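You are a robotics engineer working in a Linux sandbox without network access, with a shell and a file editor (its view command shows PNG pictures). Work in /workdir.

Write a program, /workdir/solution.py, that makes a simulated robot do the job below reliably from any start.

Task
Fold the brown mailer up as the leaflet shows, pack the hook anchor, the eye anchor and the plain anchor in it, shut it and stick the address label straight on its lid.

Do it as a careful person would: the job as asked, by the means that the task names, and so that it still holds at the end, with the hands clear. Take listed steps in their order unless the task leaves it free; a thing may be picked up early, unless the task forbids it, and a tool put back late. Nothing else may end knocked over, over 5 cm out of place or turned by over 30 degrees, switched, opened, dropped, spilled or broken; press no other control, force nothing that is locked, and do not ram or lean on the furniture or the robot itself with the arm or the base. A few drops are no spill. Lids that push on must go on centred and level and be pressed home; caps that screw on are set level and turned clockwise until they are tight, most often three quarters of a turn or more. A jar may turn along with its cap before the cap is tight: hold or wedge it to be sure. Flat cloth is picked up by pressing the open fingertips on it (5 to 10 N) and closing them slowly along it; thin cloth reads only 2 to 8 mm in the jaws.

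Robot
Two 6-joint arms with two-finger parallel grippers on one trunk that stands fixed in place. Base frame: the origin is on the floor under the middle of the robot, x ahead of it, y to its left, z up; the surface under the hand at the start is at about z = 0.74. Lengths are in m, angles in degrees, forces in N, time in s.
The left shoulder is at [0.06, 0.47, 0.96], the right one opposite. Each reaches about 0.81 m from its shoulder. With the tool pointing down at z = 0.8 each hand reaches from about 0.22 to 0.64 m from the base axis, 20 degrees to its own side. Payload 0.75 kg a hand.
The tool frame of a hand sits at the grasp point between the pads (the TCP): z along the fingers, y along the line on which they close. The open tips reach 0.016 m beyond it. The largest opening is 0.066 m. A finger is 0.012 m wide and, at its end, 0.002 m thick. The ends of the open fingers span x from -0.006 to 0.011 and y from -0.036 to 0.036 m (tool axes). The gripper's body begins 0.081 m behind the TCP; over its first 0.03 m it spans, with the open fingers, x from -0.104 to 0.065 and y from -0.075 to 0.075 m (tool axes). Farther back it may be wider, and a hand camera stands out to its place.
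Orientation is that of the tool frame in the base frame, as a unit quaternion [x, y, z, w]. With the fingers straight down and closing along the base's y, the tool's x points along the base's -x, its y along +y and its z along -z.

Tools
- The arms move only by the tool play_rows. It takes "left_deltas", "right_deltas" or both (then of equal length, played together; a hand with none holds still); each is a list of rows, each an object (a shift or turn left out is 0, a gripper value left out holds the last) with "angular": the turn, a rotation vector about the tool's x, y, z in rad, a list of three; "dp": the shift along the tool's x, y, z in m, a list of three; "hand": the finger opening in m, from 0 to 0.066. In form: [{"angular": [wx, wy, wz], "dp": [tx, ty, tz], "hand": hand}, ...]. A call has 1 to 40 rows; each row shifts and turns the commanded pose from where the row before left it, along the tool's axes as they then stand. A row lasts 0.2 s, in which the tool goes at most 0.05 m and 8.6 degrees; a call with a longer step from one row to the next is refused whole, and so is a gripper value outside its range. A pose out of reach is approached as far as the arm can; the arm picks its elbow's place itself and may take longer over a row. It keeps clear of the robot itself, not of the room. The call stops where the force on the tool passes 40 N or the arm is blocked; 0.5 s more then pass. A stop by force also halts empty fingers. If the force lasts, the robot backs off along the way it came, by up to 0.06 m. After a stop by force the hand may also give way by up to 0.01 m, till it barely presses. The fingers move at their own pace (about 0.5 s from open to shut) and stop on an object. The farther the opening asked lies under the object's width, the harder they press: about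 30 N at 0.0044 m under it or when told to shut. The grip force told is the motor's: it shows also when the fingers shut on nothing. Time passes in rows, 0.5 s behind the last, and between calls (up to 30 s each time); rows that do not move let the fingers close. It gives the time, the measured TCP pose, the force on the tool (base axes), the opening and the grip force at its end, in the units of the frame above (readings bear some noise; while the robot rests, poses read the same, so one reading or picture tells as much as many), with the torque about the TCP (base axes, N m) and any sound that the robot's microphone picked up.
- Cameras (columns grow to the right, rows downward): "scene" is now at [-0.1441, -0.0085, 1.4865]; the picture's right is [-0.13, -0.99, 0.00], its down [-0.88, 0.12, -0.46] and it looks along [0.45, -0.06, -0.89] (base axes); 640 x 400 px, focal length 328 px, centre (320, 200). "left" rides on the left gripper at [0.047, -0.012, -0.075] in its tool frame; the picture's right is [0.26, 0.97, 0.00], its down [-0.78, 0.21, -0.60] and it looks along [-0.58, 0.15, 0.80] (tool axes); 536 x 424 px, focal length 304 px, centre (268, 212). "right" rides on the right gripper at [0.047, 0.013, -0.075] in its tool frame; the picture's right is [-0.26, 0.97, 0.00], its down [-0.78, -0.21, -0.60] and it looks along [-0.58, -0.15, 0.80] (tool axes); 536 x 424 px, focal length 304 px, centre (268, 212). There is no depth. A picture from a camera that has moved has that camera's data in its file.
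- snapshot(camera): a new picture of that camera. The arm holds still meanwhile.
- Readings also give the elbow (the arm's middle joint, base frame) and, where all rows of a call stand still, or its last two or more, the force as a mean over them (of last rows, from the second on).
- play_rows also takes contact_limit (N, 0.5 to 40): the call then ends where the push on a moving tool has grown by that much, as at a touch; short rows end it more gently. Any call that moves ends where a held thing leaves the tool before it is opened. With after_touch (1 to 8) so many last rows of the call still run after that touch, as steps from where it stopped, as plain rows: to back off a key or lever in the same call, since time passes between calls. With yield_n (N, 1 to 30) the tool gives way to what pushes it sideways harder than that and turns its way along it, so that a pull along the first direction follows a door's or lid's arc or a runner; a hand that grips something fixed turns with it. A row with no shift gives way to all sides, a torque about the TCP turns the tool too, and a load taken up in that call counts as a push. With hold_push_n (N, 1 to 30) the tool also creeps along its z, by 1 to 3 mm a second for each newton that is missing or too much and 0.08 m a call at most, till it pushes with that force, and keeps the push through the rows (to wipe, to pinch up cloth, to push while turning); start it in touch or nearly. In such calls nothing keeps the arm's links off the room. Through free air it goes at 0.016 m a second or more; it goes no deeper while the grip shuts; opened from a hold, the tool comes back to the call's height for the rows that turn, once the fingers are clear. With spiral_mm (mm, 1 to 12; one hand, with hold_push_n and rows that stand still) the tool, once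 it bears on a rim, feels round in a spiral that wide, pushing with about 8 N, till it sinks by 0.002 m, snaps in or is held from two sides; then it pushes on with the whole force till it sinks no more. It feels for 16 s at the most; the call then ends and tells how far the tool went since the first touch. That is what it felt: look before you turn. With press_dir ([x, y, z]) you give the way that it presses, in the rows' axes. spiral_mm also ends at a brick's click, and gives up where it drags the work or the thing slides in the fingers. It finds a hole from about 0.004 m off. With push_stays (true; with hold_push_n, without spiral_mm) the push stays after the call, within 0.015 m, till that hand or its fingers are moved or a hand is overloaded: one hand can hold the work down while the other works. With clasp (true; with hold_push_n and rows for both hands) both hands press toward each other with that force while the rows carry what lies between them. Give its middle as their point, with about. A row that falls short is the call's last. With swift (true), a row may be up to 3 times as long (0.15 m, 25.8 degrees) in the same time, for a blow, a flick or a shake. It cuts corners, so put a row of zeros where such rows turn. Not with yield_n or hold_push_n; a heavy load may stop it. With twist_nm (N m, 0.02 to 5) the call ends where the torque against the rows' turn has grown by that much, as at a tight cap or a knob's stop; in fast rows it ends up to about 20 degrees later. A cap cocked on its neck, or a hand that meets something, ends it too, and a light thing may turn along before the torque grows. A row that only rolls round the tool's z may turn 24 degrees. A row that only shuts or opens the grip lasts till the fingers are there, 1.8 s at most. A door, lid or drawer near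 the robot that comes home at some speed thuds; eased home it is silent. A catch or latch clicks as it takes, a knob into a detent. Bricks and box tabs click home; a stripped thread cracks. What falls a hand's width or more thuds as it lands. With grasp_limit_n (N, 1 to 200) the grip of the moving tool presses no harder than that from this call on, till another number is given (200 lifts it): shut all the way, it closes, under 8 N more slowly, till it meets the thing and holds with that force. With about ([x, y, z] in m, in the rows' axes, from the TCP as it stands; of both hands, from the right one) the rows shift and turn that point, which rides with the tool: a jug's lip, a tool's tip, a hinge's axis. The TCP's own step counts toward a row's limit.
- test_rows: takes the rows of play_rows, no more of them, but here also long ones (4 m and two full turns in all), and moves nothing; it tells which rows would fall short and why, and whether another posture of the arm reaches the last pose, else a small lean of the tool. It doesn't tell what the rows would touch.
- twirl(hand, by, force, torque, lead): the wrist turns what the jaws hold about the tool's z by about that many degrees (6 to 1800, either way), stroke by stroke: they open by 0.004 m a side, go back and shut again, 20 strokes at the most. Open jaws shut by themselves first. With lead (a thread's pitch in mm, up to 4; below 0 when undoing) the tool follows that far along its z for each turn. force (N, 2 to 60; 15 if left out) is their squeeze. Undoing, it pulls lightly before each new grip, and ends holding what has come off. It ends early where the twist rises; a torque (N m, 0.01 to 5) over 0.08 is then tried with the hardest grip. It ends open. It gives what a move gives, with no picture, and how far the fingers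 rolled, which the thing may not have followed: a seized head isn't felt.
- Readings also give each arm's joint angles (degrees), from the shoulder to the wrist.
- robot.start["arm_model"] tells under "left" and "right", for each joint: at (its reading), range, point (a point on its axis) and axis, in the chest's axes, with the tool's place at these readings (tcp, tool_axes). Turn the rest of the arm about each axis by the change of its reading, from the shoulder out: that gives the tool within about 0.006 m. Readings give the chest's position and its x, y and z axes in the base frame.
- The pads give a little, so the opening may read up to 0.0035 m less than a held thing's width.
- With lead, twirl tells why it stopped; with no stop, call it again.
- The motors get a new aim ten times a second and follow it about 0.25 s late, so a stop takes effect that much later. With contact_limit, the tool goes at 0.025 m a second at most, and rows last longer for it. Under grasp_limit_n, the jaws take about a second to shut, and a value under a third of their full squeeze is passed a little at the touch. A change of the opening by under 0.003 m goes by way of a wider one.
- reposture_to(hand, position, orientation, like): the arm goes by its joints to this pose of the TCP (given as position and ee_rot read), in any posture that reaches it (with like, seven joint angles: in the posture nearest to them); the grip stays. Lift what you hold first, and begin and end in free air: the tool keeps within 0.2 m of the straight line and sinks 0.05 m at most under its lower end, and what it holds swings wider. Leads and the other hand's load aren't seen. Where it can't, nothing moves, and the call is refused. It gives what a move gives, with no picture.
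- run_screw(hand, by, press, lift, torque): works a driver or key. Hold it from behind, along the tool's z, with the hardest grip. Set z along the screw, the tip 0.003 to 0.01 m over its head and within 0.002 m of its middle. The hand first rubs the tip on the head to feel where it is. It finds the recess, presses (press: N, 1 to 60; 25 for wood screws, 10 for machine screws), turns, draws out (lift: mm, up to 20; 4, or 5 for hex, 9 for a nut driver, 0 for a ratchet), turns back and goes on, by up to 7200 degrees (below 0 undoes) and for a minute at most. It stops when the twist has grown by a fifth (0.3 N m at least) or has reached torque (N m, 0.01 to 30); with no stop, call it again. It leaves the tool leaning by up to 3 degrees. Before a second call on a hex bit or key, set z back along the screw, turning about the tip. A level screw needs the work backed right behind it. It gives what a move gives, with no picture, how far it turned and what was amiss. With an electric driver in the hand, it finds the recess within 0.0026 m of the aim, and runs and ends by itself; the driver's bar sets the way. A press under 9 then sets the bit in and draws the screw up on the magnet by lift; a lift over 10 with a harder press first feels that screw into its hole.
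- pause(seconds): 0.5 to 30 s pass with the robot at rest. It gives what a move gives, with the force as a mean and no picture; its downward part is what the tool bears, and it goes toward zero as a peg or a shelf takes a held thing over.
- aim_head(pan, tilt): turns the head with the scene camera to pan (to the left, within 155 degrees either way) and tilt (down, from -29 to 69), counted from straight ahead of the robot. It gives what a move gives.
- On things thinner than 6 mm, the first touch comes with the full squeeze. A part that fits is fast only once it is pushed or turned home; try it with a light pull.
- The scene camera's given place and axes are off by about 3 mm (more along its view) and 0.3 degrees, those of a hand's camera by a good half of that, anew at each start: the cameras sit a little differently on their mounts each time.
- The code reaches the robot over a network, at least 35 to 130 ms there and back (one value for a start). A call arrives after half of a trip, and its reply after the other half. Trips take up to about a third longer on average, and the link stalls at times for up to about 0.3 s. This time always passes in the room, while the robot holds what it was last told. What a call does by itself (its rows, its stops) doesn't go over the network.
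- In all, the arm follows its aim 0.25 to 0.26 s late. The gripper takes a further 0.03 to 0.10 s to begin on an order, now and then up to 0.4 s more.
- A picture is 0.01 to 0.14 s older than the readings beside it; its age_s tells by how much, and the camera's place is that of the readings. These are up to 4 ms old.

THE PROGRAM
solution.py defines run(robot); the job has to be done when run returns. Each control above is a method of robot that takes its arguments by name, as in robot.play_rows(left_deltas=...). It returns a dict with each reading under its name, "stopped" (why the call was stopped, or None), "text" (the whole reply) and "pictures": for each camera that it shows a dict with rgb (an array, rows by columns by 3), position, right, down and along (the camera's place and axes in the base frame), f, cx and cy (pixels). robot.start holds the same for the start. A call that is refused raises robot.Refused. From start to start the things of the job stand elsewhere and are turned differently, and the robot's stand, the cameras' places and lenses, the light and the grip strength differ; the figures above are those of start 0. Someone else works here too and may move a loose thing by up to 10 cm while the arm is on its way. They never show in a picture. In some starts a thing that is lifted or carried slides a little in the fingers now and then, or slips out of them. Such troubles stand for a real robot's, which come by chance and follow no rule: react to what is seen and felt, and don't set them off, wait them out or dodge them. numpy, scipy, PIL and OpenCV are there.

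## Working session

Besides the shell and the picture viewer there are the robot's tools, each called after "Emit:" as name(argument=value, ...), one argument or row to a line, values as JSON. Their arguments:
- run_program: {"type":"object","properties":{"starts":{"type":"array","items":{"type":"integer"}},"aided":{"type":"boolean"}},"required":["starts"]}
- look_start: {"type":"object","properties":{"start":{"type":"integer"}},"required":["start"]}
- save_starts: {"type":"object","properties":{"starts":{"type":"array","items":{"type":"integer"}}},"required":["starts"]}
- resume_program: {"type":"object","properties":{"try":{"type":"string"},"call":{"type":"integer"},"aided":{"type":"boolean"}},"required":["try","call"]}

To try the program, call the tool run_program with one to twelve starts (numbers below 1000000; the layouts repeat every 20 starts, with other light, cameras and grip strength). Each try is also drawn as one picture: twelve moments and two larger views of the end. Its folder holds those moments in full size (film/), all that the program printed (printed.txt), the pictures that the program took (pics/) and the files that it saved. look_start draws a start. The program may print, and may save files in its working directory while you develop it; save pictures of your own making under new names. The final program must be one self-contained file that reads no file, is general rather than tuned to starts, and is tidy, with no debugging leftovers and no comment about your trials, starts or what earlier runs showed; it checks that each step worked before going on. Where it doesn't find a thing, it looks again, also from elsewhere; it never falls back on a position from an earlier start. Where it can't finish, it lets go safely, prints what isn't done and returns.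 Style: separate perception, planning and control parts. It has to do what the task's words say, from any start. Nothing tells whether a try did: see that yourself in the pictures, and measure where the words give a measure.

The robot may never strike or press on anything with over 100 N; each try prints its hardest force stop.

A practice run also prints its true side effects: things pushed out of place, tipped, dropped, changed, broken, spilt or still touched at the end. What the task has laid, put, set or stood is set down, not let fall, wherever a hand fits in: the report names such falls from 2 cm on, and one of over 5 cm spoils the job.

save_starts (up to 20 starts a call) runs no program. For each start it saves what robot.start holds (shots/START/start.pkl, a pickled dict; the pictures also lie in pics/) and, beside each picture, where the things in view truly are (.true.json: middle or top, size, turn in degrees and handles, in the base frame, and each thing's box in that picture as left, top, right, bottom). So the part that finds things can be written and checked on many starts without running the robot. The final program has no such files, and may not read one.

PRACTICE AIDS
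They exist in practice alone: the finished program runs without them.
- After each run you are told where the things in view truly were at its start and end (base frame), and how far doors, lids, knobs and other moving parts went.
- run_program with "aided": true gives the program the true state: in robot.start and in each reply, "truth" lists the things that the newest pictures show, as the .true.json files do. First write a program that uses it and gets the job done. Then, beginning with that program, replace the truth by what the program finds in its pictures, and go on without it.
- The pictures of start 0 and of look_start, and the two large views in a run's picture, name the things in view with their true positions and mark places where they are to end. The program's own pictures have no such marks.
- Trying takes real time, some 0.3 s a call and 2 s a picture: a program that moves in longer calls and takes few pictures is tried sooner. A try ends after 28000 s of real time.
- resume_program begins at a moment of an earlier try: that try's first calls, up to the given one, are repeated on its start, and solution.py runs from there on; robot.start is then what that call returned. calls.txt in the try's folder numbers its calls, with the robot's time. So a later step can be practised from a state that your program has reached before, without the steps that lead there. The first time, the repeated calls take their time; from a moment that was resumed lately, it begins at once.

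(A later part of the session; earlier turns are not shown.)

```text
truly, at the start (base frame, m): brown mailer middle [0.461, -0.001, 0.741], turned 125.0 degrees; hook anchor middle [0.344, -0.371, 0.755], turned -88.0 degrees; brown mailer inside top [0.458, -0.004, 0.743], turned 125.0 degrees; eye anchor middle [0.409, -0.369, 0.755], turned -88.0 degrees; plain anchor middle [0.475, -0.348, 0.756], turned -88.0 degrees; address label middle [0.428, 0.286, 0.815], turned -109.0 degrees; brown mailer right back ear middle [0.323, 0.049, 0.741], turned to 0.0 degrees (shut 90.0, open 0.0); brown mailer back wall middle [0.391, -0.05, 0.741], turned to -0.0 degrees (shut 90.0, open 0.0); brown mailer right outer wall middle [0.388, 0.103, 0.741], turned to -0.0 degrees (shut 90.0, open 0.0); brown mailer right lid wing middle [0.259, -0.01, 0.741], turned to 0.0 degrees (shut 90.0, open 0.0); brown mailer right wall top middle [0.37, 0.13, 0.741], turned to 0.0 degrees (shut 90.0, open 0.0); brown mailer lid middle [0.322, -0.098, 0.741], turned to -0.0 degrees (shut 90.0, open 0.0); brown mailer right inner wall middle [0.352, 0.156, 0.741], turned to 0.0 degrees (shut 90.0, open 0.0); brown mailer right front ear middle [0.462, 0.145, 0.741], turned to -0.0 degrees (shut 90.0, open 0.0); brown mailer front wall middle [0.531, 0.047, 0.741], turned to 0.0 degrees (shut 90.0, open 0.0); brown mailer tuck flap middle [0.256, -0.144, 0.741], turned to -0.0 degrees (shut 90.0, open 0.0)
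truly, at the end (base frame, m): address label middle [0.384, -0.046, 0.799], turned -91.0 degrees; orange sample tray middle [0.406, -0.366, 0.748], turned -88.0 degrees; teal t-shirt middle [0.527, 0.469, 0.777]; label feeder middle [0.468, 0.271, 0.777], turned -109.0 degrees; blue shorts middle [0.532, -0.559, 0.772]; brown mailer right wall top middle [0.391, -0.116, 0.8], turned to 89.2 degrees (shut 90.0, open 0.0); brown mailer left wall top middle [0.395, 0.075, 0.8], turned to 82.8 degrees (shut 90.0, open 0.0)
truly, parts that move: brown mailer right back ear turns from 90 (shut) to 0 (open) degrees: 0 at the start, -25.3 to 152 on the way, 89.5 at the end; brown mailer back wall turns from 90 (shut) to 0 (open) degrees: -0 at the start, -0.1 to 91.3 on the way, 91.3 at the end; brown mailer right outer wall turns from 90 (shut) to 0 (open) degrees: -0 at the start, -0.2 to 90.4 on the way, 89.5 at the end; brown mailer right lid wing turns from 90 (shut) to 0 (open) degrees: 0 at the start, 0 to 172 on the way, 98.3 at the end; brown mailer right wall top turns from 90 (shut) to 0 (open) degrees: 0 at the start, 0 to 89.3 on the way, 89.2 at the end; brown mailer lid turns from 90 (shut) to 0 (open) degrees: -0 at the start, -1.5 to 91.1 on the way, 91.1 at the end; brown mailer right inner wall turns from 90 (shut) to 0 (open) degrees: 0 at the start, 0 to 109.3 on the way, 90.1 at the end; brown mailer right front ear turns from 90 (shut) to 0 (open) degrees: -0 at the start, -27.2 to 152.3 on the way, 89.5 at the end
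00 [387. -50. 800.] err(2.9,-3.6,1.3,0.9)
   on lid (array([ -5., -25.,   0.]), np.float64(1.5)) true [-10. -25.  59.] -0.0 {'name': 'address label', 'centre': [0.384, -0.046, 0.799], 'size': [0.055, 0.08, 0.0], 'yaw': -91.0, 'tilt': 2, 'foot_top_z': [0.797, 0.801]}



                                                                                                                                                                                                                                                                                                                                                                                                                                                                                                                                                                                                                                                                                                                                                                                                                                                                                                                                                                                                                                                                                                                                                                                                                                                                                                                                                                                                                                                                                                                                                                                                                                                                                                                                                                                                                                                                                                                                                                                                                                                                                                                                                                                                                  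                                                                      
END 442 step 18/18 t=1266 []

start 111: the program ran to its end; ended at 1166 s after 398 calls; force stops 0; side effects: none; picture: runs/064_start111/film.png
truly, at the start (base frame, m): brown mailer middle [0.325, 0.035, 0.741], turned -82.0 degrees; hook anchor middle [0.396, -0.319, 0.755], turned -90.0 degrees; brown mailer inside top [0.329, 0.036, 0.743], turned -82.0 degrees; eye anchor middle [0.461, -0.319, 0.755], turned -90.0 degrees; plain anchor middle [0.527, -0.3, 0.756], turned -90.0 degrees; address label middle [0.494, 0.303, 0.815], turned -85.0 degrees; brown mailer back wall middle [0.41, 0.048, 0.741], turned to -0.0 degrees (shut 90.0, open 0.0); brown mailer left outer wall middle [0.307, 0.162, 0.741], turned to -0.0 degrees (shut 90.0, open 0.0); brown mailer left back ear middle [0.392, 0.166, 0.741], turned to 0.0 degrees (shut 90.0, open 0.0); brown mailer front wall middle [0.241, 0.023, 0.741], turned to 0.0 degrees (shut 90.0, open 0.0); brown mailer left wall top middle [0.303, 0.194, 0.741], turned to 0.0 degrees (shut 90.0, open 0.0); brown mailer left front ear middle [0.225, 0.142, 0.741], turned to -0.0 degrees (shut 90.0, open 0.0); orange sample tray middle [0.46, -0.315, 0.748], turned -90.0 degrees; brown mailer lid middle [0.493, 0.059, 0.741], turned to -0.0 degrees (shut 90.0, open 0.0); brown mailer right outer wall middle [0.343, -0.091, 0.741], turned to -0.0 degrees (shut 90.0, open 0.0); brown mailer left inner wall middle [0.298, 0.225, 0.741], turned to 0.0 degrees (shut 90.0, open 0.0)
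truly, at the end (base frame, m): address label middle [0.402, -0.057, 0.799], turned -88.0 degrees; orange sample tray middle [0.455, -0.316, 0.748], turned -90.0 degrees; label feeder middle [0.537, 0.307, 0.777], turned -85.0 degrees; teal t-shirt middle [0.577, 0.519, 0.777]; blue shorts middle [0.582, -0.509, 0.772]; brown mailer right wall top middle [0.413, -0.125, 0.8], turned to 89.2 degrees (shut 90.0, open 0.0); brown mailer left wall top middle [0.406, 0.065, 0.8], turned to 82.0 degrees (shut 90.0, open 0.0)
truly, parts that move: brown mailer back wall turns from 90 (shut) to 0 (open) degrees: -0 at the start, -0.1 to 91.3 on the way, 91.3 at the end; brown mailer left outer wall turns from 90 (shut) to 0 (open) degrees: -0 at the start, -0.5 to 90.4 on the way, 89.6 at the end; brown mailer left back ear turns from 90 (shut) to 0 (open) degrees: 0 at the start, -19.8 to 149.8 on the way, 89.5 at the end; brown mailer front wall turns from 90 (shut) to 0 (open) degrees: 0 at the start, 0 to 146.2 on the way, 85.7 at the end; brown mailer left wall top turns from 90 (shut) to 0 (open) degrees: 0 at the start, -0.2 to 82 on the way, 82 at the end; brown mailer left front ear turns from 90 (shut) to 0 (open) degrees: -0 at the start, -27.6 to 151.2 on the way, 89.5 at the end; brown mailer lid turns from 90 (shut) to 0 (open) degrees: -0 at the start, -1 to 91.1 on the way, 91.1 at the end; brown mailer right outer wall turns from 90 (shut) to 0 (open) degrees: -0 at the start, -0.2 to 90.4 on the way, 89.5 at the end
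00 [398. -57. 802.] err(-3.7,0.6,2.7,0.8)
   on lid (array([ -5., -26.,   0.]), np.float64(1.5)) true [ -9. -27.  59.] -0.0 {'name': 'address label', 'centre': [0.402, -0.057, 0.799], 'size': [0.055, 0.08, 0.0], 'yaw': -88.0, 'tilt': 2, 'foot_top_z': [0.797, 0.801]}



                                                                                                                                                                                                                                                                                                                                                                                                                                                                                                                                                                                                                                                                                                                                                                                                                                                                                                                                                                                                                                                                                                                                                                                                                                                                                                                                                                                                                                                                                                                                                                                                                                                                                                                                                                                                                                                                                                                                                                                                                                                                                                                                                                                                                  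                                                                      
END 398 step 18/18 t=1166 []

start 112: the program ran to its end; ended at 1004 s after 365 calls; force stops 0; side effects: none; picture: runs/064_start112/film.png
truly, at the start (base frame, m): brown mailer middle [0.31, 0.018, 0.741], turned -84.0 degrees; hook anchor middle [0.396, -0.319, 0.755], turned -90.0 degrees; brown mailer inside top [0.314, 0.019, 0.743], turned -84.0 degrees; eye anchor middle [0.461, -0.319, 0.755], turned -90.0 degrees; plain anchor middle [0.527, -0.3, 0.756], turned -90.0 degrees; address label middle [0.512, 0.29, 0.815], turned -96.0 degrees; brown mailer front wall middle [0.225, 0.009, 0.741], turned to 0.0 degrees (shut 90.0, open 0.0); brown mailer left outer wall middle [0.296, 0.145, 0.741], turned to -0.0 degrees (shut 90.0, open 0.0); brown mailer left front ear middle [0.213, 0.128, 0.741], turned to -0.0 degrees (shut 90.0, open 0.0); brown mailer back wall middle [0.395, 0.028, 0.741], turned to -0.0 degrees (shut 90.0, open 0.0); orange sample tray middle [0.46, -0.315, 0.748], turned -90.0 degrees; brown mailer left wall top middle [0.292, 0.177, 0.741], turned to 0.0 degrees (shut 90.0, open 0.0); brown mailer left back ear middle [0.38, 0.147, 0.741], turned to 0.0 degrees (shut 90.0, open 0.0); brown mailer right outer wall middle [0.324, -0.108, 0.741], turned to -0.0 degrees (shut 90.0, open 0.0); brown mailer left inner wall middle [0.289, 0.209, 0.741], turned to 0.0 degrees (shut 90.0, open 0.0); brown mailer right front ear middle [0.239, -0.11, 0.741], turned to -0.0 degrees (shut 90.0, open 0.0)
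truly, at the end (base frame, m): brown mailer middle [0.325, -0.029, 0.741], turned -87.0 degrees; hook anchor middle [0.367, -0.037, 0.753], turned -93.0 degrees; brown mailer inside top [0.329, -0.029, 0.743], turned -87.0 degrees; eye anchor middle [0.316, -0.041, 0.754], turned -71.0 degrees; plain anchor middle [0.339, 0.004, 0.752], turned -93.0 degrees; address label middle [0.512, 0.29, 0.815], turned -96.0 degrees; orange sample tray middle [0.459, -0.316, 0.748], turned -90.0 degrees; teal t-shirt middle [0.577, 0.519, 0.777]; label feeder middle [0.555, 0.286, 0.777], turned -96.0 degrees; brown mailer right lid wing middle [0.333, -0.116, 0.831], turned to 88.5 degrees (shut 90.0, open 0.0); blue shorts middle [0.582, -0.509, 0.772]; brown mailer right wall top middle [0.329, -0.124, 0.799], turned to 93.8 degrees (shut 90.0, open 0.0); brown mailer right inner wall middle [0.329, -0.12, 0.771], turned to 85.5 degrees (shut 90.0, open 0.0); brown mailer left lid wing middle [0.325, 0.056, 0.831], turned to 96.2 degrees (shut 90.0, open 0.0); brown mailer tuck flap middle [0.288, -0.031, 0.881], turned to 66.3 degrees (shut 90.0, open 0.0); brown mailer left wall top middle [0.32, 0.066, 0.8], turned to 85.7 degrees (shut 90.0, open 0.0)
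truly, parts that move: brown mailer front wall turns from 90 (shut) to 0 (open) degrees: 0 at the start, 0 to 147.1 on the way, 86.2 at the end; brown mailer left outer wall turns from 90 (shut) to 0 (open) degrees: -0 at the start, -1.8 to 90.4 on the way, 89.5 at the end; brown mailer left front ear turns from 90 (shut) to 0 (open) degrees: -0 at the start, -28.2 to 148.6 on the way, 89.5 at the end; brown mailer back wall turns from 90 (shut) to 0 (open) degrees: -0 at the start, -0 to 91.3 on the way, 91.3 at the end; brown mailer left wall top turns from 90 (shut) to 0 (open) degrees: 0 at the start, -0.2 to 85.9 on the way, 85.7 at the end; brown mailer left back ear turns from 90 (shut) to 0 (open) degrees: 0 at the start, -22.1 to 151.7 on the way, 89.5 at the end; brown mailer right outer wall turns from 90 (shut) to 0 (open) degrees: -0 at the start, -0.2 to 90.4 on the way, 89.5 at the end; brown mailer left inner wall turns from 90 (shut) to 0 (open) degrees: 0 at the start, -0.1 to 109.9 on the way, 93.4 at the end
1.7,4.4) at(325,-29,3) Lid13/36? T59/66 Rt86/94 Ri94/86 lw102/96 rw99/88
361 right NO 0.36/52 err(40.8,-2.2,1.7,4.4) at(325,-29,3) Lid13/36? T59/66 Rt86/94 Ri94/86 lw102/96 rw99/88
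Trying to shut the lid: the mailer does not look as expected.



                                                                                                                                                                                                                                                                                                                                                                                                                                                                                                                                                                                                                                                                                                                                                                                                                                                                                                                                                                                                                                                                                                                                                                                                                                                                                                                                                                                                                                                                                                                                                                                                                                                                                                                                                                                                                                                                                                                                                                                                                                                                                                                                                                                                                                                                                        
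END 365 step 14/18 t=1004 ['shut the lid x3 FAILED']

start 114: the program ran to its end; ended at 1073 s after 377 calls; force stops 0; side effects: none; picture: runs/064_start114/film.png
truly, at the start (base frame, m): brown mailer middle [0.303, -0.048, 0.741], turned -66.0 degrees; hook anchor middle [0.346, -0.369, 0.755], turned -90.0 degrees; brown mailer inside top [0.307, -0.046, 0.743], turned -66.0 degrees; eye anchor middle [0.411, -0.369, 0.755], turned -90.0 degrees; plain anchor middle [0.477, -0.35, 0.756], turned -90.0 degrees; address label middle [0.436, 0.296, 0.815], turned -123.0 degrees; brown mailer left back ear middle [0.332, 0.096, 0.741], turned to 0.0 degrees (shut 90.0, open 0.0); brown mailer back wall middle [0.382, -0.013, 0.741], turned to -0.0 degrees (shut 90.0, open 0.0); orange sample tray middle [0.41, -0.365, 0.748], turned -90.0 degrees; brown mailer left lid wing middle [0.416, 0.12, 0.741], turned to 0.0 degrees (shut 90.0, open 0.0); brown mailer left outer wall middle [0.252, 0.069, 0.741], turned to -0.0 degrees (shut 90.0, open 0.0); brown mailer lid middle [0.458, 0.02, 0.741], turned to -0.0 degrees (shut 90.0, open 0.0); brown mailer left wall top middle [0.239, 0.098, 0.741], turned to 0.0 degrees (shut 90.0, open 0.0); brown mailer right inner wall middle [0.381, -0.223, 0.741], turned to 0.0 degrees (shut 90.0, open 0.0); brown mailer left inner wall middle [0.226, 0.127, 0.741], turned to 0.0 degrees (shut 90.0, open 0.0); brown mailer right wall top middle [0.368, -0.194, 0.741], turned to 0.0 degrees (shut 90.0, open 0.0)
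truly, at the end (base frame, m): brown mailer middle [0.379, -0.033, 0.741], turned -91.0 degrees; hook anchor middle [0.418, -0.034, 0.753], turned -91.0 degrees; brown mailer inside top [0.383, -0.033, 0.743], turned -91.0 degrees; eye anchor middle [0.362, -0.042, 0.754], turned -73.0 degrees; plain anchor middle [0.392, -0.005, 0.752], turned -89.0 degrees; address label middle [0.436, 0.296, 0.815], turned -123.0 degrees; orange sample tray middle [0.41, -0.366, 0.748], turned -90.0 degrees; teal t-shirt middle [0.527, 0.469, 0.777]; label feeder middle [0.472, 0.273, 0.777], turned -123.0 degrees; blue shorts middle [0.532, -0.559, 0.772]; brown mailer right wall top middle [0.377, -0.128, 0.8], turned to 87.4 degrees (shut 90.0, open 0.0); brown mailer right outer wall middle [0.377, -0.131, 0.771], turned to 89.5 degrees (shut 90.0, open 0.0); brown mailer right inner wall middle [0.377, -0.124, 0.771], turned to 91.9 degrees (shut 90.0, open 0.0); brown mailer right lid wing middle [0.377, -0.117, 0.776], turned to 98.4 degrees (shut 90.0, open 0.0); brown mailer left wall top middle [0.381, 0.063, 0.8], turned to 88.4 degrees (shut 90.0, open 0.0); brown mailer left outer wall middle [0.381, 0.066, 0.771], turned to 89.5 degrees (shut 90.0, open 0.0)
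truly, parts that move: brown mailer left back ear turns from 90 (shut) to 0 (open) degrees: 0 at the start, -16.5 to 151.9 on the way, 89.4 at the end; brown mailer back wall turns from 90 (shut) to 0 (open) degrees: -0 at the start, -0 to 91.3 on the way, 91.3 at the end; brown mailer left lid wing turns from 90 (shut) to 0 (open) degrees: 0 at the start, 0 to 172 on the way, 98.9 at the end; brown mailer left outer wall turns from 90 (shut) to 0 (open) degrees: -0 at the start, -0.4 to 90.4 on the way, 89.5 at the end; brown mailer lid turns from 90 (shut) to 0 (open) degrees: -0 at the start, -1 to 91.1 on the way, 91.1 at the end; brown mailer left wall top turns from 90 (shut) to 0 (open) degrees: 0 at the start, -0.1 to 88.6 on the way, 88.4 at the end; brown mailer right inner wall turns from 90 (shut) to 0 (open) degrees: 0 at the start, 0 to 109.9 on the way, 91.9 at the end; brown mailer left inner wall turns from 90 (shut) to 0 (open) degrees: 0 at the start, 0 to 109.9 on the way, 90.8 at the end
kages/numpy/_core/shape_base.py", line 292, in vstack
    return _nx.concatenate(arrs, 0, dtype=dtype, casting=casting)
           ~~~~~~~~~~~~~~~^^^^^^^^^^^^^^^^^^^^^^^^^^^^^^^^^^^^^^^
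ValueError: need at least one array to concatenate



                                                                                                                                                                                                                                                                                                                                                                                                                                                                                                                                                                                                                                                                                                                                                                                                                                                                                                                                                                                                                                                                                                                                                                                                                                                                                                                                                                                                                                                                                                                                                                                                                                                                                                                                                                                                                                                                                                                                                                                                                                                                                                                                                                                                                                                                                        
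END 377 step 15/18 t=1073 ['stick the label on x1 FAILED']

start 115: the program ran to its end; ended at 1227 s after 425 calls; force stops 0; side effects: none; picture: runs/064_start115/film.png
truly, at the start (base frame, m): brown mailer middle [0.32, -0.047, 0.741], turned -75.0 degrees; hook anchor middle [0.382, -0.371, 0.755], turned -89.0 degrees; brown mailer inside top [0.323, -0.046, 0.743], turned -75.0 degrees; eye anchor middle [0.447, -0.37, 0.755], turned -89.0 degrees; plain anchor middle [0.513, -0.351, 0.756], turned -89.0 degrees; address label middle [0.394, 0.27, 0.815], turned -88.0 degrees; brown mailer back wall middle [0.402, -0.025, 0.741], turned to -0.0 degrees (shut 90.0, open 0.0); brown mailer left back ear middle [0.37, 0.09, 0.741], turned to 0.0 degrees (shut 90.0, open 0.0); brown mailer left outer wall middle [0.287, 0.076, 0.741], turned to -0.0 degrees (shut 90.0, open 0.0); brown mailer left wall top middle [0.278, 0.107, 0.741], turned to 0.0 degrees (shut 90.0, open 0.0); orange sample tray middle [0.447, -0.367, 0.748], turned -89.0 degrees; brown mailer lid middle [0.483, -0.004, 0.741], turned to -0.0 degrees (shut 90.0, open 0.0); brown mailer left lid wing middle [0.456, 0.101, 0.741], turned to 0.0 degrees (shut 90.0, open 0.0); brown mailer front wall middle [0.237, -0.069, 0.741], turned to 0.0 degrees (shut 90.0, open 0.0); brown mailer left inner wall middle [0.27, 0.138, 0.741], turned to 0.0 degrees (shut 90.0, open 0.0); brown mailer left front ear middle [0.207, 0.047, 0.741], turned to -0.0 degrees (shut 90.0, open 0.0)
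truly, at the end (base frame, m): address label middle [0.402, -0.049, 0.799], turned -92.0 degrees; orange sample tray middle [0.442, -0.368, 0.748], turned -89.0 degrees; label feeder middle [0.438, 0.272, 0.777], turned -88.0 degrees; teal t-shirt middle [0.577, 0.469, 0.777]; blue shorts middle [0.582, -0.559, 0.772]; brown mailer right wall top middle [0.402, -0.123, 0.8], turned to 82.2 degrees (shut 90.0, open 0.0); brown mailer right inner wall middle [0.402, -0.119, 0.772], turned to 97.1 degrees (shut 90.0, open 0.0); brown mailer left wall top middle [0.409, 0.067, 0.8], turned to 86.9 degrees (shut 90.0, open 0.0); brown mailer left inner wall middle [0.409, 0.064, 0.771], turned to 92.4 degrees (shut 90.0, open 0.0)
truly, parts that move: brown mailer back wall turns from 90 (shut) to 0 (open) degrees: -0 at the start, -0 to 91.3 on the way, 91.3 at the end; brown mailer left back ear turns from 90 (shut) to 0 (open) degrees: 0 at the start, -18 to 150.2 on the way, 89.5 at the end; brown mailer left outer wall turns from 90 (shut) to 0 (open) degrees: -0 at the start, -0.2 to 90.4 on the way, 89.5 at the end; brown mailer left wall top turns from 90 (shut) to 0 (open) degrees: 0 at the start, -0.2 to 87.2 on the way, 86.9 at the end; brown mailer lid turns from 90 (shut) to 0 (open) degrees: -0 at the start, -0.9 to 91.1 on the way, 91.1 at the end; brown mailer left lid wing turns from 90 (shut) to 0 (open) degrees: 0 at the start, 0 to 172 on the way, 98.5 at the end; brown mailer front wall turns from 90 (shut) to 0 (open) degrees: 0 at the start, 0 to 144.5 on the way, 84.5 at the end; brown mailer left inner wall turns from 90 (shut) to 0 (open) degrees: 0 at the start, 0 to 110.7 on the way, 92.4 at the end
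.00 [396. -47. 800.] err(-5.7,2.3,1.4,0.2)
   on lid (array([ -1., -22.,   0.]), np.float64(0.8)) true [ -7. -20.  59.] 0.0 {'name': 'address label', 'centre': [0.402, -0.049, 0.799], 'size': [0.055, 0.08, 0.0], 'yaw': -92.0, 'tilt': 2, 'foot_top_z': [0.797, 0.801]}



                                                                                                                                                                                                                                                                                                                                                                                                                                                                                                                                                                                                                                                                                                                                                                                                                                                                                                                                                                                                                                                                                                                                                                                                                                                                                                                                                                                                                                                                                                                                                                                                                                                                                                                                                                                                                                                                                                                                                                                                                                                                                                                                                                                                                  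                                                                      
END 424 step 18/18 t=1227 []

start 117: the program ran to its end; ended at 1271 s after 437 calls; force stops 0; side effects: none; picture: runs/064_start117/film.png
truly, at the start (base frame, m): brown mailer middle [0.291, -0.071, 0.741], turned -81.0 degrees; hook anchor middle [0.418, -0.313, 0.755], turned -93.0 degrees; brown mailer inside top [0.295, -0.071, 0.743], turned -81.0 degrees; eye anchor middle [0.482, -0.317, 0.755], turned -94.0 degrees; plain anchor middle [0.549, -0.302, 0.756], turned -93.0 degrees; address label middle [0.414, 0.286, 0.815], turned -103.0 degrees; brown mailer right inner wall middle [0.321, -0.261, 0.741], turned to 0.0 degrees (shut 90.0, open 0.0); brown mailer right wall top middle [0.316, -0.229, 0.741], turned to 0.0 degrees (shut 90.0, open 0.0); brown mailer right outer wall middle [0.311, -0.197, 0.741], turned to -0.0 degrees (shut 90.0, open 0.0); orange sample tray middle [0.482, -0.314, 0.748], turned -93.0 degrees; brown mailer right back ear middle [0.393, -0.176, 0.741], turned to 0.0 degrees (shut 90.0, open 0.0); brown mailer left outer wall middle [0.271, 0.055, 0.741], turned to -0.0 degrees (shut 90.0, open 0.0); brown mailer right front ear middle [0.227, -0.203, 0.741], turned to -0.0 degrees (shut 90.0, open 0.0); brown mailer left wall top middle [0.266, 0.087, 0.741], turned to 0.0 degrees (shut 90.0, open 0.0); brown mailer left back ear middle [0.355, 0.06, 0.741], turned to 0.0 degrees (shut 90.0, open 0.0); brown mailer right lid wing middle [0.476, -0.151, 0.741], turned to 0.0 degrees (shut 90.0, open 0.0)
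truly, at the end (base frame, m): address label middle [0.382, -0.048, 0.799], turned -93.0 degrees; label feeder middle [0.456, 0.276, 0.777], turned -103.0 degrees; teal t-shirt middle [0.527, 0.469, 0.777]; orange sample tray middle [0.475, -0.313, 0.748], turned -93.0 degrees; blue shorts middle [0.532, -0.559, 0.772]; brown mailer right wall top middle [0.383, -0.121, 0.8], turned to 90.1 degrees (shut 90.0, open 0.0); brown mailer right inner wall middle [0.383, -0.117, 0.771], turned to 89.2 degrees (shut 90.0, open 0.0); brown mailer left wall top middle [0.393, 0.069, 0.8], turned to 79.6 degrees (shut 90.0, open 0.0); brown mailer left inner wall middle [0.393, 0.065, 0.772], turned to 99.6 degrees (shut 90.0, open 0.0)
truly, parts that move: brown mailer right inner wall turns from 90 (shut) to 0 (open) degrees: 0 at the start, 0 to 110.3 on the way, 89.2 at the end; brown mailer right wall top turns from 90 (shut) to 0 (open) degrees: 0 at the start, -0.1 to 91.1 on the way, 90.1 at the end; brown mailer right outer wall turns from 90 (shut) to 0 (open) degrees: -0 at the start, -0.2 to 90.4 on the way, 89.5 at the end; brown mailer right back ear turns from 90 (shut) to 0 (open) degrees: 0 at the start, -19.4 to 148.8 on the way, 89.5 at the end; brown mailer left outer wall turns from 90 (shut) to 0 (open) degrees: -0 at the start, -0.2 to 90.4 on the way, 89.6 at the end; brown mailer right front ear turns from 90 (shut) to 0 (open) degrees: -0 at the start, -22.5 to 155.4 on the way, 89.5 at the end; brown mailer left wall top turns from 90 (shut) to 0 (open) degrees: 0 at the start, -0.1 to 79.8 on the way, 79.6 at the end; brown mailer left back ear turns from 90 (shut) to 0 (open) degrees: 0 at the start, -18.3 to 152.2 on the way, 89.5 at the end
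00 [378. -45. 802.] err(-4.5,3.1,2.6,1.1)
   on lid (array([ -4., -21.,   0.]), np.float64(1.5)) true [-11. -22.  59.] -1.0 {'name': 'address label', 'centre': [0.382, -0.048, 0.799], 'size': [0.055, 0.08, 0.0], 'yaw': -93.0, 'tilt': 2, 'foot_top_z': [0.797, 0.801]}



                                                                                                                                                                                                                                                                                                                                                                                                                                                                                                                                                                                                                                                                                                                                                                                                                                                                                                                                                                                                                                                                                                                                                                                                                                                                                                                                                                                                                                                                                                                                                                                                                                                                                                                                                                                                                                                                                                                                                                                                                                                                                                                                                                                                                  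                                                                      
END 437 step 18/18 t=1271 []

start 120: the program ran to its end; ended at 1075 s after 393 calls; force stops 0; side effects: none; picture: runs/064_start120/film.png
truly, at the start (base frame, m): brown mailer middle [0.329, 0.023, 0.741], turned -116.0 degrees; hook anchor middle [0.398, -0.319, 0.755], turned -89.0 degrees; brown mailer inside top [0.332, 0.021, 0.743], turned -116.0 degrees; eye anchor middle [0.463, -0.319, 0.755], turned -90.0 degrees; plain anchor middle [0.529, -0.3, 0.756], turned -90.0 degrees; address label middle [0.513, 0.257, 0.815], turned -82.0 degrees; brown mailer left outer wall middle [0.385, 0.137, 0.741], turned to -0.0 degrees (shut 90.0, open 0.0); brown mailer front wall middle [0.252, 0.06, 0.741], turned to 0.0 degrees (shut 90.0, open 0.0); brown mailer back wall middle [0.406, -0.015, 0.741], turned to -0.0 degrees (shut 90.0, open 0.0); brown mailer left front ear middle [0.306, 0.167, 0.741], turned to -0.0 degrees (shut 90.0, open 0.0); brown mailer left back ear middle [0.457, 0.093, 0.741], turned to 0.0 degrees (shut 90.0, open 0.0); brown mailer left wall top middle [0.399, 0.166, 0.741], turned to 0.0 degrees (shut 90.0, open 0.0); brown mailer left inner wall middle [0.413, 0.195, 0.741], turned to 0.0 degrees (shut 90.0, open 0.0); brown mailer right outer wall middle [0.273, -0.092, 0.741], turned to -0.0 degrees (shut 90.0, open 0.0); brown mailer lid middle [0.481, -0.052, 0.741], turned to -0.0 degrees (shut 90.0, open 0.0); brown mailer right back ear middle [0.352, -0.122, 0.741], turned to 0.0 degrees (shut 90.0, open 0.0)
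truly, at the end (base frame, m): brown mailer middle [0.386, -0.021, 0.741], turned -91.0 degrees; hook anchor middle [0.424, -0.03, 0.753], turned -87.0 degrees; brown mailer inside top [0.39, -0.021, 0.743], turned -91.0 degrees; eye anchor middle [0.371, -0.023, 0.754], turned -66.0 degrees; plain anchor middle [0.392, 0.004, 0.752], turned -92.0 degrees; address label middle [0.513, 0.257, 0.815], turned -82.0 degrees; orange sample tray middle [0.461, -0.317, 0.748], turned -90.0 degrees; teal t-shirt middle [0.577, 0.519, 0.777]; brown mailer right lid wing middle [0.429, -0.106, 0.857], turned to 98.3 degrees (shut 90.0, open 0.0); blue shorts middle [0.582, -0.509, 0.772]; label feeder middle [0.556, 0.263, 0.777], turned -82.0 degrees; brown mailer right wall top middle [0.385, -0.116, 0.8], turned to 86.6 degrees (shut 90.0, open 0.0); brown mailer right inner wall middle [0.385, -0.113, 0.771], turned to 92.6 degrees (shut 90.0, open 0.0); brown mailer left lid wing middle [0.432, 0.062, 0.857], turned to 98.4 degrees (shut 90.0, open 0.0); brown mailer left wall top middle [0.388, 0.074, 0.8], turned to 82.9 degrees (shut 90.0, open 0.0); brown mailer tuck flap middle [0.436, -0.022, 0.923], turned to 60.4 degrees (shut 90.0, open 0.0)
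truly, parts that move: brown mailer left outer wall turns from 90 (shut) to 0 (open) degrees: -0 at the start, -3.4 to 90.4 on the way, 89.5 at the end; brown mailer front wall turns from 90 (shut) to 0 (open) degrees: 0 at the start, 0 to 147.1 on the way, 86.3 at the end; brown mailer back wall turns from 90 (shut) to 0 (open) degrees: -0 at the start, -0 to 90 on the way, 86.1 at the end; brown mailer left front ear turns from 90 (shut) to 0 (open) degrees: -0 at the start, -28.5 to 146.1 on the way, 89.5 at the end; brown mailer left back ear turns from 90 (shut) to 0 (open) degrees: 0 at the start, -14.4 to 152.1 on the way, 89.5 at the end; brown mailer left wall top turns from 90 (shut) to 0 (open) degrees: 0 at the start, -0.2 to 82.9 on the way, 82.9 at the end; brown mailer left inner wall turns from 90 (shut) to 0 (open) degrees: 0 at the start, 0 to 109.8 on the way, 96.4 at the end; brown mailer right outer wall turns from 90 (shut) to 0 (open) degrees: -0 at the start, -0.2 to 90.4 on the way, 89.5 at the end
-21,-1) lw104/98 3s
Trying to shut the lid: the right arm cannot reach its work.
392 search ok 0.66/61 err(171.3,-6.4,-0.7,-1.4) at(386,-21,-1) lw104/98 3s
Trying to shut the lid: the right arm cannot reach its work.



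                                                                                                                                                                                                                                                                                                                                                                                                                                                                                                                                                                                                                                                                                                                                                                                                                                                                                                                                                                                                                                                                                                                                                                                                                                                                                                                                                                                                                                                                                                                                                                                                                                                                                                                                                                                                                                                                                                                                                                                                                                                                                                                                                                                                                                                                                        
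END 393 step 14/18 t=1075 ['raise the back wall x2', 'shut the lid x3 FAILED']

start 125: the program ran to its end; ended at 1264 s after 416 calls; force stops 0; side effects: none; picture: runs/064_start125/film.png
truly, at the start (base frame, m): brown mailer middle [0.3, -0.077, 0.741], turned -81.0 degrees; hook anchor middle [0.305, -0.387, 0.755], turned -176.0 degrees; brown mailer inside top [0.304, -0.076, 0.743], turned -81.0 degrees; eye anchor middle [0.309, -0.452, 0.755], turned -176.0 degrees; plain anchor middle [0.333, -0.517, 0.756], turned -176.0 degrees; address label middle [0.382, 0.304, 0.815], turned -102.0 degrees; brown mailer left outer wall middle [0.279, 0.049, 0.741], turned to -0.0 degrees (shut 90.0, open 0.0); brown mailer left wall top middle [0.274, 0.081, 0.741], turned to 0.0 degrees (shut 90.0, open 0.0); brown mailer left back ear middle [0.364, 0.055, 0.741], turned to 0.0 degrees (shut 90.0, open 0.0); brown mailer front wall middle [0.216, -0.09, 0.741], turned to 0.0 degrees (shut 90.0, open 0.0); brown mailer back wall middle [0.384, -0.063, 0.741], turned to -0.0 degrees (shut 90.0, open 0.0); orange sample tray middle [0.313, -0.451, 0.748], turned -176.0 degrees; brown mailer left inner wall middle [0.269, 0.113, 0.741], turned to 0.0 degrees (shut 90.0, open 0.0); brown mailer right inner wall middle [0.33, -0.266, 0.741], turned to 0.0 degrees (shut 90.0, open 0.0); brown mailer left lid wing middle [0.451, 0.057, 0.741], turned to 0.0 degrees (shut 90.0, open 0.0); brown mailer right wall top middle [0.325, -0.235, 0.741], turned to 0.0 degrees (shut 90.0, open 0.0)
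truly, at the end (base frame, m): address label middle [0.402, -0.054, 0.799], turned -91.0 degrees; orange sample tray middle [0.317, -0.452, 0.748], turned -175.0 degrees; label feeder middle [0.424, 0.295, 0.777], turned -102.0 degrees; teal t-shirt middle [0.527, 0.469, 0.777]; blue shorts middle [0.532, -0.559, 0.772]; brown mailer right wall top middle [0.408, -0.123, 0.8], turned to 88.1 degrees (shut 90.0, open 0.0); brown mailer right inner wall middle [0.408, -0.12, 0.771], turned to 91.2 degrees (shut 90.0, open 0.0); brown mailer left wall top middle [0.407, 0.067, 0.8], turned to 85.2 degrees (shut 90.0, open 0.0); brown mailer left inner wall middle [0.407, 0.063, 0.772], turned to 94.1 degrees (shut 90.0, open 0.0)
truly, parts that move: brown mailer left outer wall turns from 90 (shut) to 0 (open) degrees: -0 at the start, -0.1 to 90.4 on the way, 89.5 at the end; brown mailer left wall top turns from 90 (shut) to 0 (open) degrees: 0 at the start, -0.2 to 85.4 on the way, 85.2 at the end; brown mailer left back ear turns from 90 (shut) to 0 (open) degrees: 0 at the start, -17.7 to 151.2 on the way, 89.5 at the end; brown mailer front wall turns from 90 (shut) to 0 (open) degrees: 0 at the start, 0 to 145.7 on the way, 85.4 at the end; brown mailer back wall turns from 90 (shut) to 0 (open) degrees: -0 at the start, -0 to 91.3 on the way, 91.3 at the end; brown mailer left inner wall turns from 90 (shut) to 0 (open) degrees: 0 at the start, 0 to 110 on the way, 94.1 at the end; brown mailer right inner wall turns from 90 (shut) to 0 (open) degrees: 0 at the start, 0 to 110 on the way, 91.2 at the end; brown mailer left lid wing turns from 90 (shut) to 0 (open) degrees: 0 at the start, 0 to 172 on the way, 98.8 at the end
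0 [401. -55. 801.] err(-1.3,-1.0,1.6,1.4)
   on lid (array([ -5., -23.,   0.]), np.float64(0.0)) true [ -6. -25.  59.] -2.0 {'name': 'address label', 'centre': [0.402, -0.054, 0.799], 'size': [0.055, 0.08, 0.0], 'yaw': -91.0, 'tilt': 2, 'foot_top_z': [0.797, 0.801]}



                                                                                                                                                                                                                                                                                                                                                                                                                                                                                                                                                                                                                                                                                                                                                                                                                                                                                                                                                                                                                                                                                                                                                                                                                                                                                                                                                                                                                                                                                                                                                                                                                                                                                                                                                                                                                                                                                                                                                                                                                                                                                                                                                                                                                  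                                                                      
END 416 step 18/18 t=1264 []

start 136: the program ran to its end; ended at 872 s after 291 calls; force stops 0; side effects: sample tray was pushed out of place; picture: runs/064_start136/film.png
truly, at the start (base frame, m): brown mailer middle [0.335, 0.02, 0.741], turned -83.0 degrees; hook anchor middle [0.628, -0.264, 0.755], turned 100.0 degrees; brown mailer inside top [0.339, 0.021, 0.743], turned -83.0 degrees; eye anchor middle [0.564, -0.275, 0.755], turned 100.0 degrees; plain anchor middle [0.502, -0.305, 0.756], turned 100.0 degrees; address label middle [0.395, 0.322, 0.815], turned -98.0 degrees; brown mailer left outer wall middle [0.319, 0.147, 0.741], turned to -0.0 degrees (shut 90.0, open 0.0); brown mailer left back ear middle [0.403, 0.15, 0.741], turned to 0.0 degrees (shut 90.0, open 0.0); brown mailer left wall top middle [0.315, 0.179, 0.741], turned to 0.0 degrees (shut 90.0, open 0.0); brown mailer back wall middle [0.42, 0.031, 0.741], turned to -0.0 degrees (shut 90.0, open 0.0); brown mailer left front ear middle [0.236, 0.128, 0.741], turned to -0.0 degrees (shut 90.0, open 0.0); brown mailer left inner wall middle [0.311, 0.21, 0.741], turned to 0.0 degrees (shut 90.0, open 0.0); brown mailer front wall middle [0.251, 0.009, 0.741], turned to 0.0 degrees (shut 90.0, open 0.0); brown mailer left lid wing middle [0.49, 0.149, 0.741], turned to 0.0 degrees (shut 90.0, open 0.0); brown mailer lid middle [0.503, 0.042, 0.741], turned to -0.0 degrees (shut 90.0, open 0.0); label feeder middle [0.438, 0.316, 0.777], turned -98.0 degrees
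truly, at the end (base frame, m): brown mailer middle [0.42, 0.069, 0.741], turned -40.0 degrees; hook anchor middle [0.43, 0.088, 0.753], turned 134.0 degrees; brown mailer inside top [0.422, 0.072, 0.743], turned -40.0 degrees; eye anchor middle [0.407, 0.06, 0.754], turned 131.0 degrees; plain anchor middle [0.343, -0.295, 0.749], turned 94.0 degrees; address label middle [0.395, 0.322, 0.815], turned -98.0 degrees; label feeder middle [0.438, 0.316, 0.777], turned -98.0 degrees; brown mailer left lid wing middle [0.378, 0.188, 0.855], turned to 0.4 degrees (shut 90.0, open 0.0); brown mailer tuck flap middle [0.466, 0.124, 0.934], turned to 0.0 degrees (shut 90.0, open 0.0); teal t-shirt middle [0.577, 0.519, 0.777]; blue shorts middle [0.582, -0.509, 0.772]; brown mailer left wall top middle [0.346, 0.13, 0.8], turned to 81.3 degrees (shut 90.0, open 0.0); brown mailer lid middle [0.461, 0.119, 0.854], turned to -1.3 degrees (shut 90.0, open 0.0); brown mailer left outer wall middle [0.344, 0.132, 0.771], turned to 89.5 degrees (shut 90.0, open 0.0); brown mailer left inner wall middle [0.349, 0.127, 0.772], turned to 97.9 degrees (shut 90.0, open 0.0); brown mailer back wall middle [0.457, 0.114, 0.771], turned to 86.2 degrees (shut 90.0, open 0.0)
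truly, parts that move: brown mailer left outer wall turns from 90 (shut) to 0 (open) degrees: -0 at the start, -1.5 to 90.4 on the way, 89.5 at the end; brown mailer left back ear turns from 90 (shut) to 0 (open) degrees: 0 at the start, -21.6 to 149.4 on the way, 89.5 at the end; brown mailer left wall top turns from 90 (shut) to 0 (open) degrees: 0 at the start, -0.1 to 81.3 on the way, 81.3 at the end; brown mailer back wall turns from 90 (shut) to 0 (open) degrees: -0 at the start, -0.1 to 90.7 on the way, 86.2 at the end; brown mailer left front ear turns from 90 (shut) to 0 (open) degrees: -0 at the start, -27.9 to 149.7 on the way, 89.5 at the end; brown mailer left inner wall turns from 90 (shut) to 0 (open) degrees: 0 at the start, 0 to 109.6 on the way, 97.9 at the end; brown mailer front wall turns from 90 (shut) to 0 (open) degrees: 0 at the start, 0 to 146.9 on the way, 85.9 at the end; brown mailer left lid wing turns from 90 (shut) to 0 (open) degrees: 0 at the start, 0 to 0.5 on the way, 0.4 at the end
urn Plan(RIGHT, 1, [Way(grip + 80 * Z, R)], [Way(grip + 20 * Z)], [Way(grip, speed=4), Way()],
                               ~~~~~^~~~~~~~
TypeError: unsupported operand type(s) for +: 'NoneType' and 'float'
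  !! 291  ['heard: thud']



                                                                                                                                                                                                                                                                                                                                                                                                                                                                                                                                                                                                                                                                                                                                                                                                                                                                                                                                                                                                                                                                                                                                                                                                                                                                                                                                                                                                                                                                                                                                                                                                                                                                                                                                                                                                                                                                                                                                                                                                                                                                                                                                                                                                                                                                                        
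END 291 step 10/18 t=872 ['pack the plain anchor x1 FAILED']

start 139: the program ran to its end; ended at 1106 s after 371 calls; force stops 0; side effects: none; picture: runs/064_start139/film.png
truly, at the start (base frame, m): brown mailer middle [0.255, -0.074, 0.741], turned -95.0 degrees; hook anchor middle [0.346, -0.319, 0.755], turned -90.0 degrees; brown mailer inside top [0.259, -0.074, 0.743], turned -95.0 degrees; eye anchor middle [0.411, -0.319, 0.755], turned -90.0 degrees; plain anchor middle [0.477, -0.3, 0.756], turned -90.0 degrees; address label middle [0.43, 0.26, 0.815], turned -91.0 degrees; brown mailer left outer wall middle [0.266, 0.053, 0.741], turned to -0.0 degrees (shut 90.0, open 0.0); orange sample tray middle [0.41, -0.315, 0.748], turned -90.0 degrees; brown mailer left wall top middle [0.269, 0.086, 0.741], turned to 0.0 degrees (shut 90.0, open 0.0); brown mailer left back ear middle [0.349, 0.038, 0.741], turned to 0.0 degrees (shut 90.0, open 0.0); blue shorts middle [0.532, -0.509, 0.772]; brown mailer left inner wall middle [0.272, 0.117, 0.741], turned to 0.0 degrees (shut 90.0, open 0.0); brown mailer back wall middle [0.34, -0.081, 0.741], turned to -0.0 degrees (shut 90.0, open 0.0); brown mailer left lid wing middle [0.434, 0.019, 0.741], turned to 0.0 degrees (shut 90.0, open 0.0); brown mailer lid middle [0.424, -0.089, 0.741], turned to -0.0 degrees (shut 90.0, open 0.0); brown mailer right lid wing middle [0.415, -0.197, 0.741], turned to 0.0 degrees (shut 90.0, open 0.0)
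truly, at the end (base frame, m): brown mailer middle [0.385, -0.028, 0.741], turned -90.0 degrees; hook anchor middle [0.424, -0.037, 0.753], turned -88.0 degrees; brown mailer inside top [0.389, -0.028, 0.743], turned -90.0 degrees; eye anchor middle [0.373, -0.031, 0.754], turned -76.0 degrees; plain anchor middle [0.389, 0.002, 0.752], turned -89.0 degrees; address label middle [0.43, 0.26, 0.815], turned -91.0 degrees; orange sample tray middle [0.408, -0.315, 0.748], turned -91.0 degrees; blue shorts middle [0.532, -0.509, 0.772]; teal t-shirt middle [0.527, 0.519, 0.777]; label feeder middle [0.473, 0.26, 0.777], turned -91.0 degrees; brown mailer right wall top middle [0.386, -0.123, 0.8], turned to 89.2 degrees (shut 90.0, open 0.0); brown mailer right inner wall middle [0.386, -0.119, 0.771], turned to 90.1 degrees (shut 90.0, open 0.0); brown mailer right lid wing middle [0.386, -0.112, 0.776], turned to 98.5 degrees (shut 90.0, open 0.0); brown mailer left wall top middle [0.385, 0.067, 0.799], turned to 91.5 degrees (shut 90.0, open 0.0); brown mailer left outer wall middle [0.385, 0.071, 0.771], turned to 89.5 degrees (shut 90.0, open 0.0); brown mailer left inner wall middle [0.385, 0.064, 0.771], turned to 87.7 degrees (shut 90.0, open 0.0)
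truly, parts that move: brown mailer left outer wall turns from 90 (shut) to 0 (open) degrees: -0 at the start, -0.3 to 90.4 on the way, 89.5 at the end; brown mailer left wall top turns from 90 (shut) to 0 (open) degrees: 0 at the start, -0.2 to 93 on the way, 91.5 at the end; brown mailer left back ear turns from 90 (shut) to 0 (open) degrees: 0 at the start, -16.3 to 151 on the way, 89.4 at the end; brown mailer left inner wall turns from 90 (shut) to 0 (open) degrees: 0 at the start, 0 to 110.3 on the way, 87.7 at the end; brown mailer back wall turns from 90 (shut) to 0 (open) degrees: -0 at the start, -0.1 to 91.3 on the way, 91.3 at the end; brown mailer left lid wing turns from 90 (shut) to 0 (open) degrees: 0 at the start, 0 to 172 on the way, 98.5 at the end; brown mailer lid turns from 90 (shut) to 0 (open) degrees: -0 at the start, -1 to 91.1 on the way, 91.1 at the end; brown mailer right lid wing turns from 90 (shut) to 0 (open) degrees: 0 at the start, 0 to 172 on the way, 98.5 at the end
kages/numpy/_core/shape_base.py", line 292, in vstack
    return _nx.concatenate(arrs, 0, dtype=dtype, casting=casting)
           ~~~~~~~~~~~~~~~^^^^^^^^^^^^^^^^^^^^^^^^^^^^^^^^^^^^^^^
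ValueError: need at least one array to concatenate



                                                                                                                                                                                                                                                                                                                                                                                                                                                                                                                                                                                                                                                                                                                                                                                                                                                                                                                                                                                                                                                                                                                                                                                                                                                                                                                                                                                                                                                                                                                                                                                                                                                                                                                                                                                                                                                                                                                                                                                                                                                                                                                                                                                                                                                                                        
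END 371 step 15/18 t=1106 ['stick the label on x1 FAILED']
```

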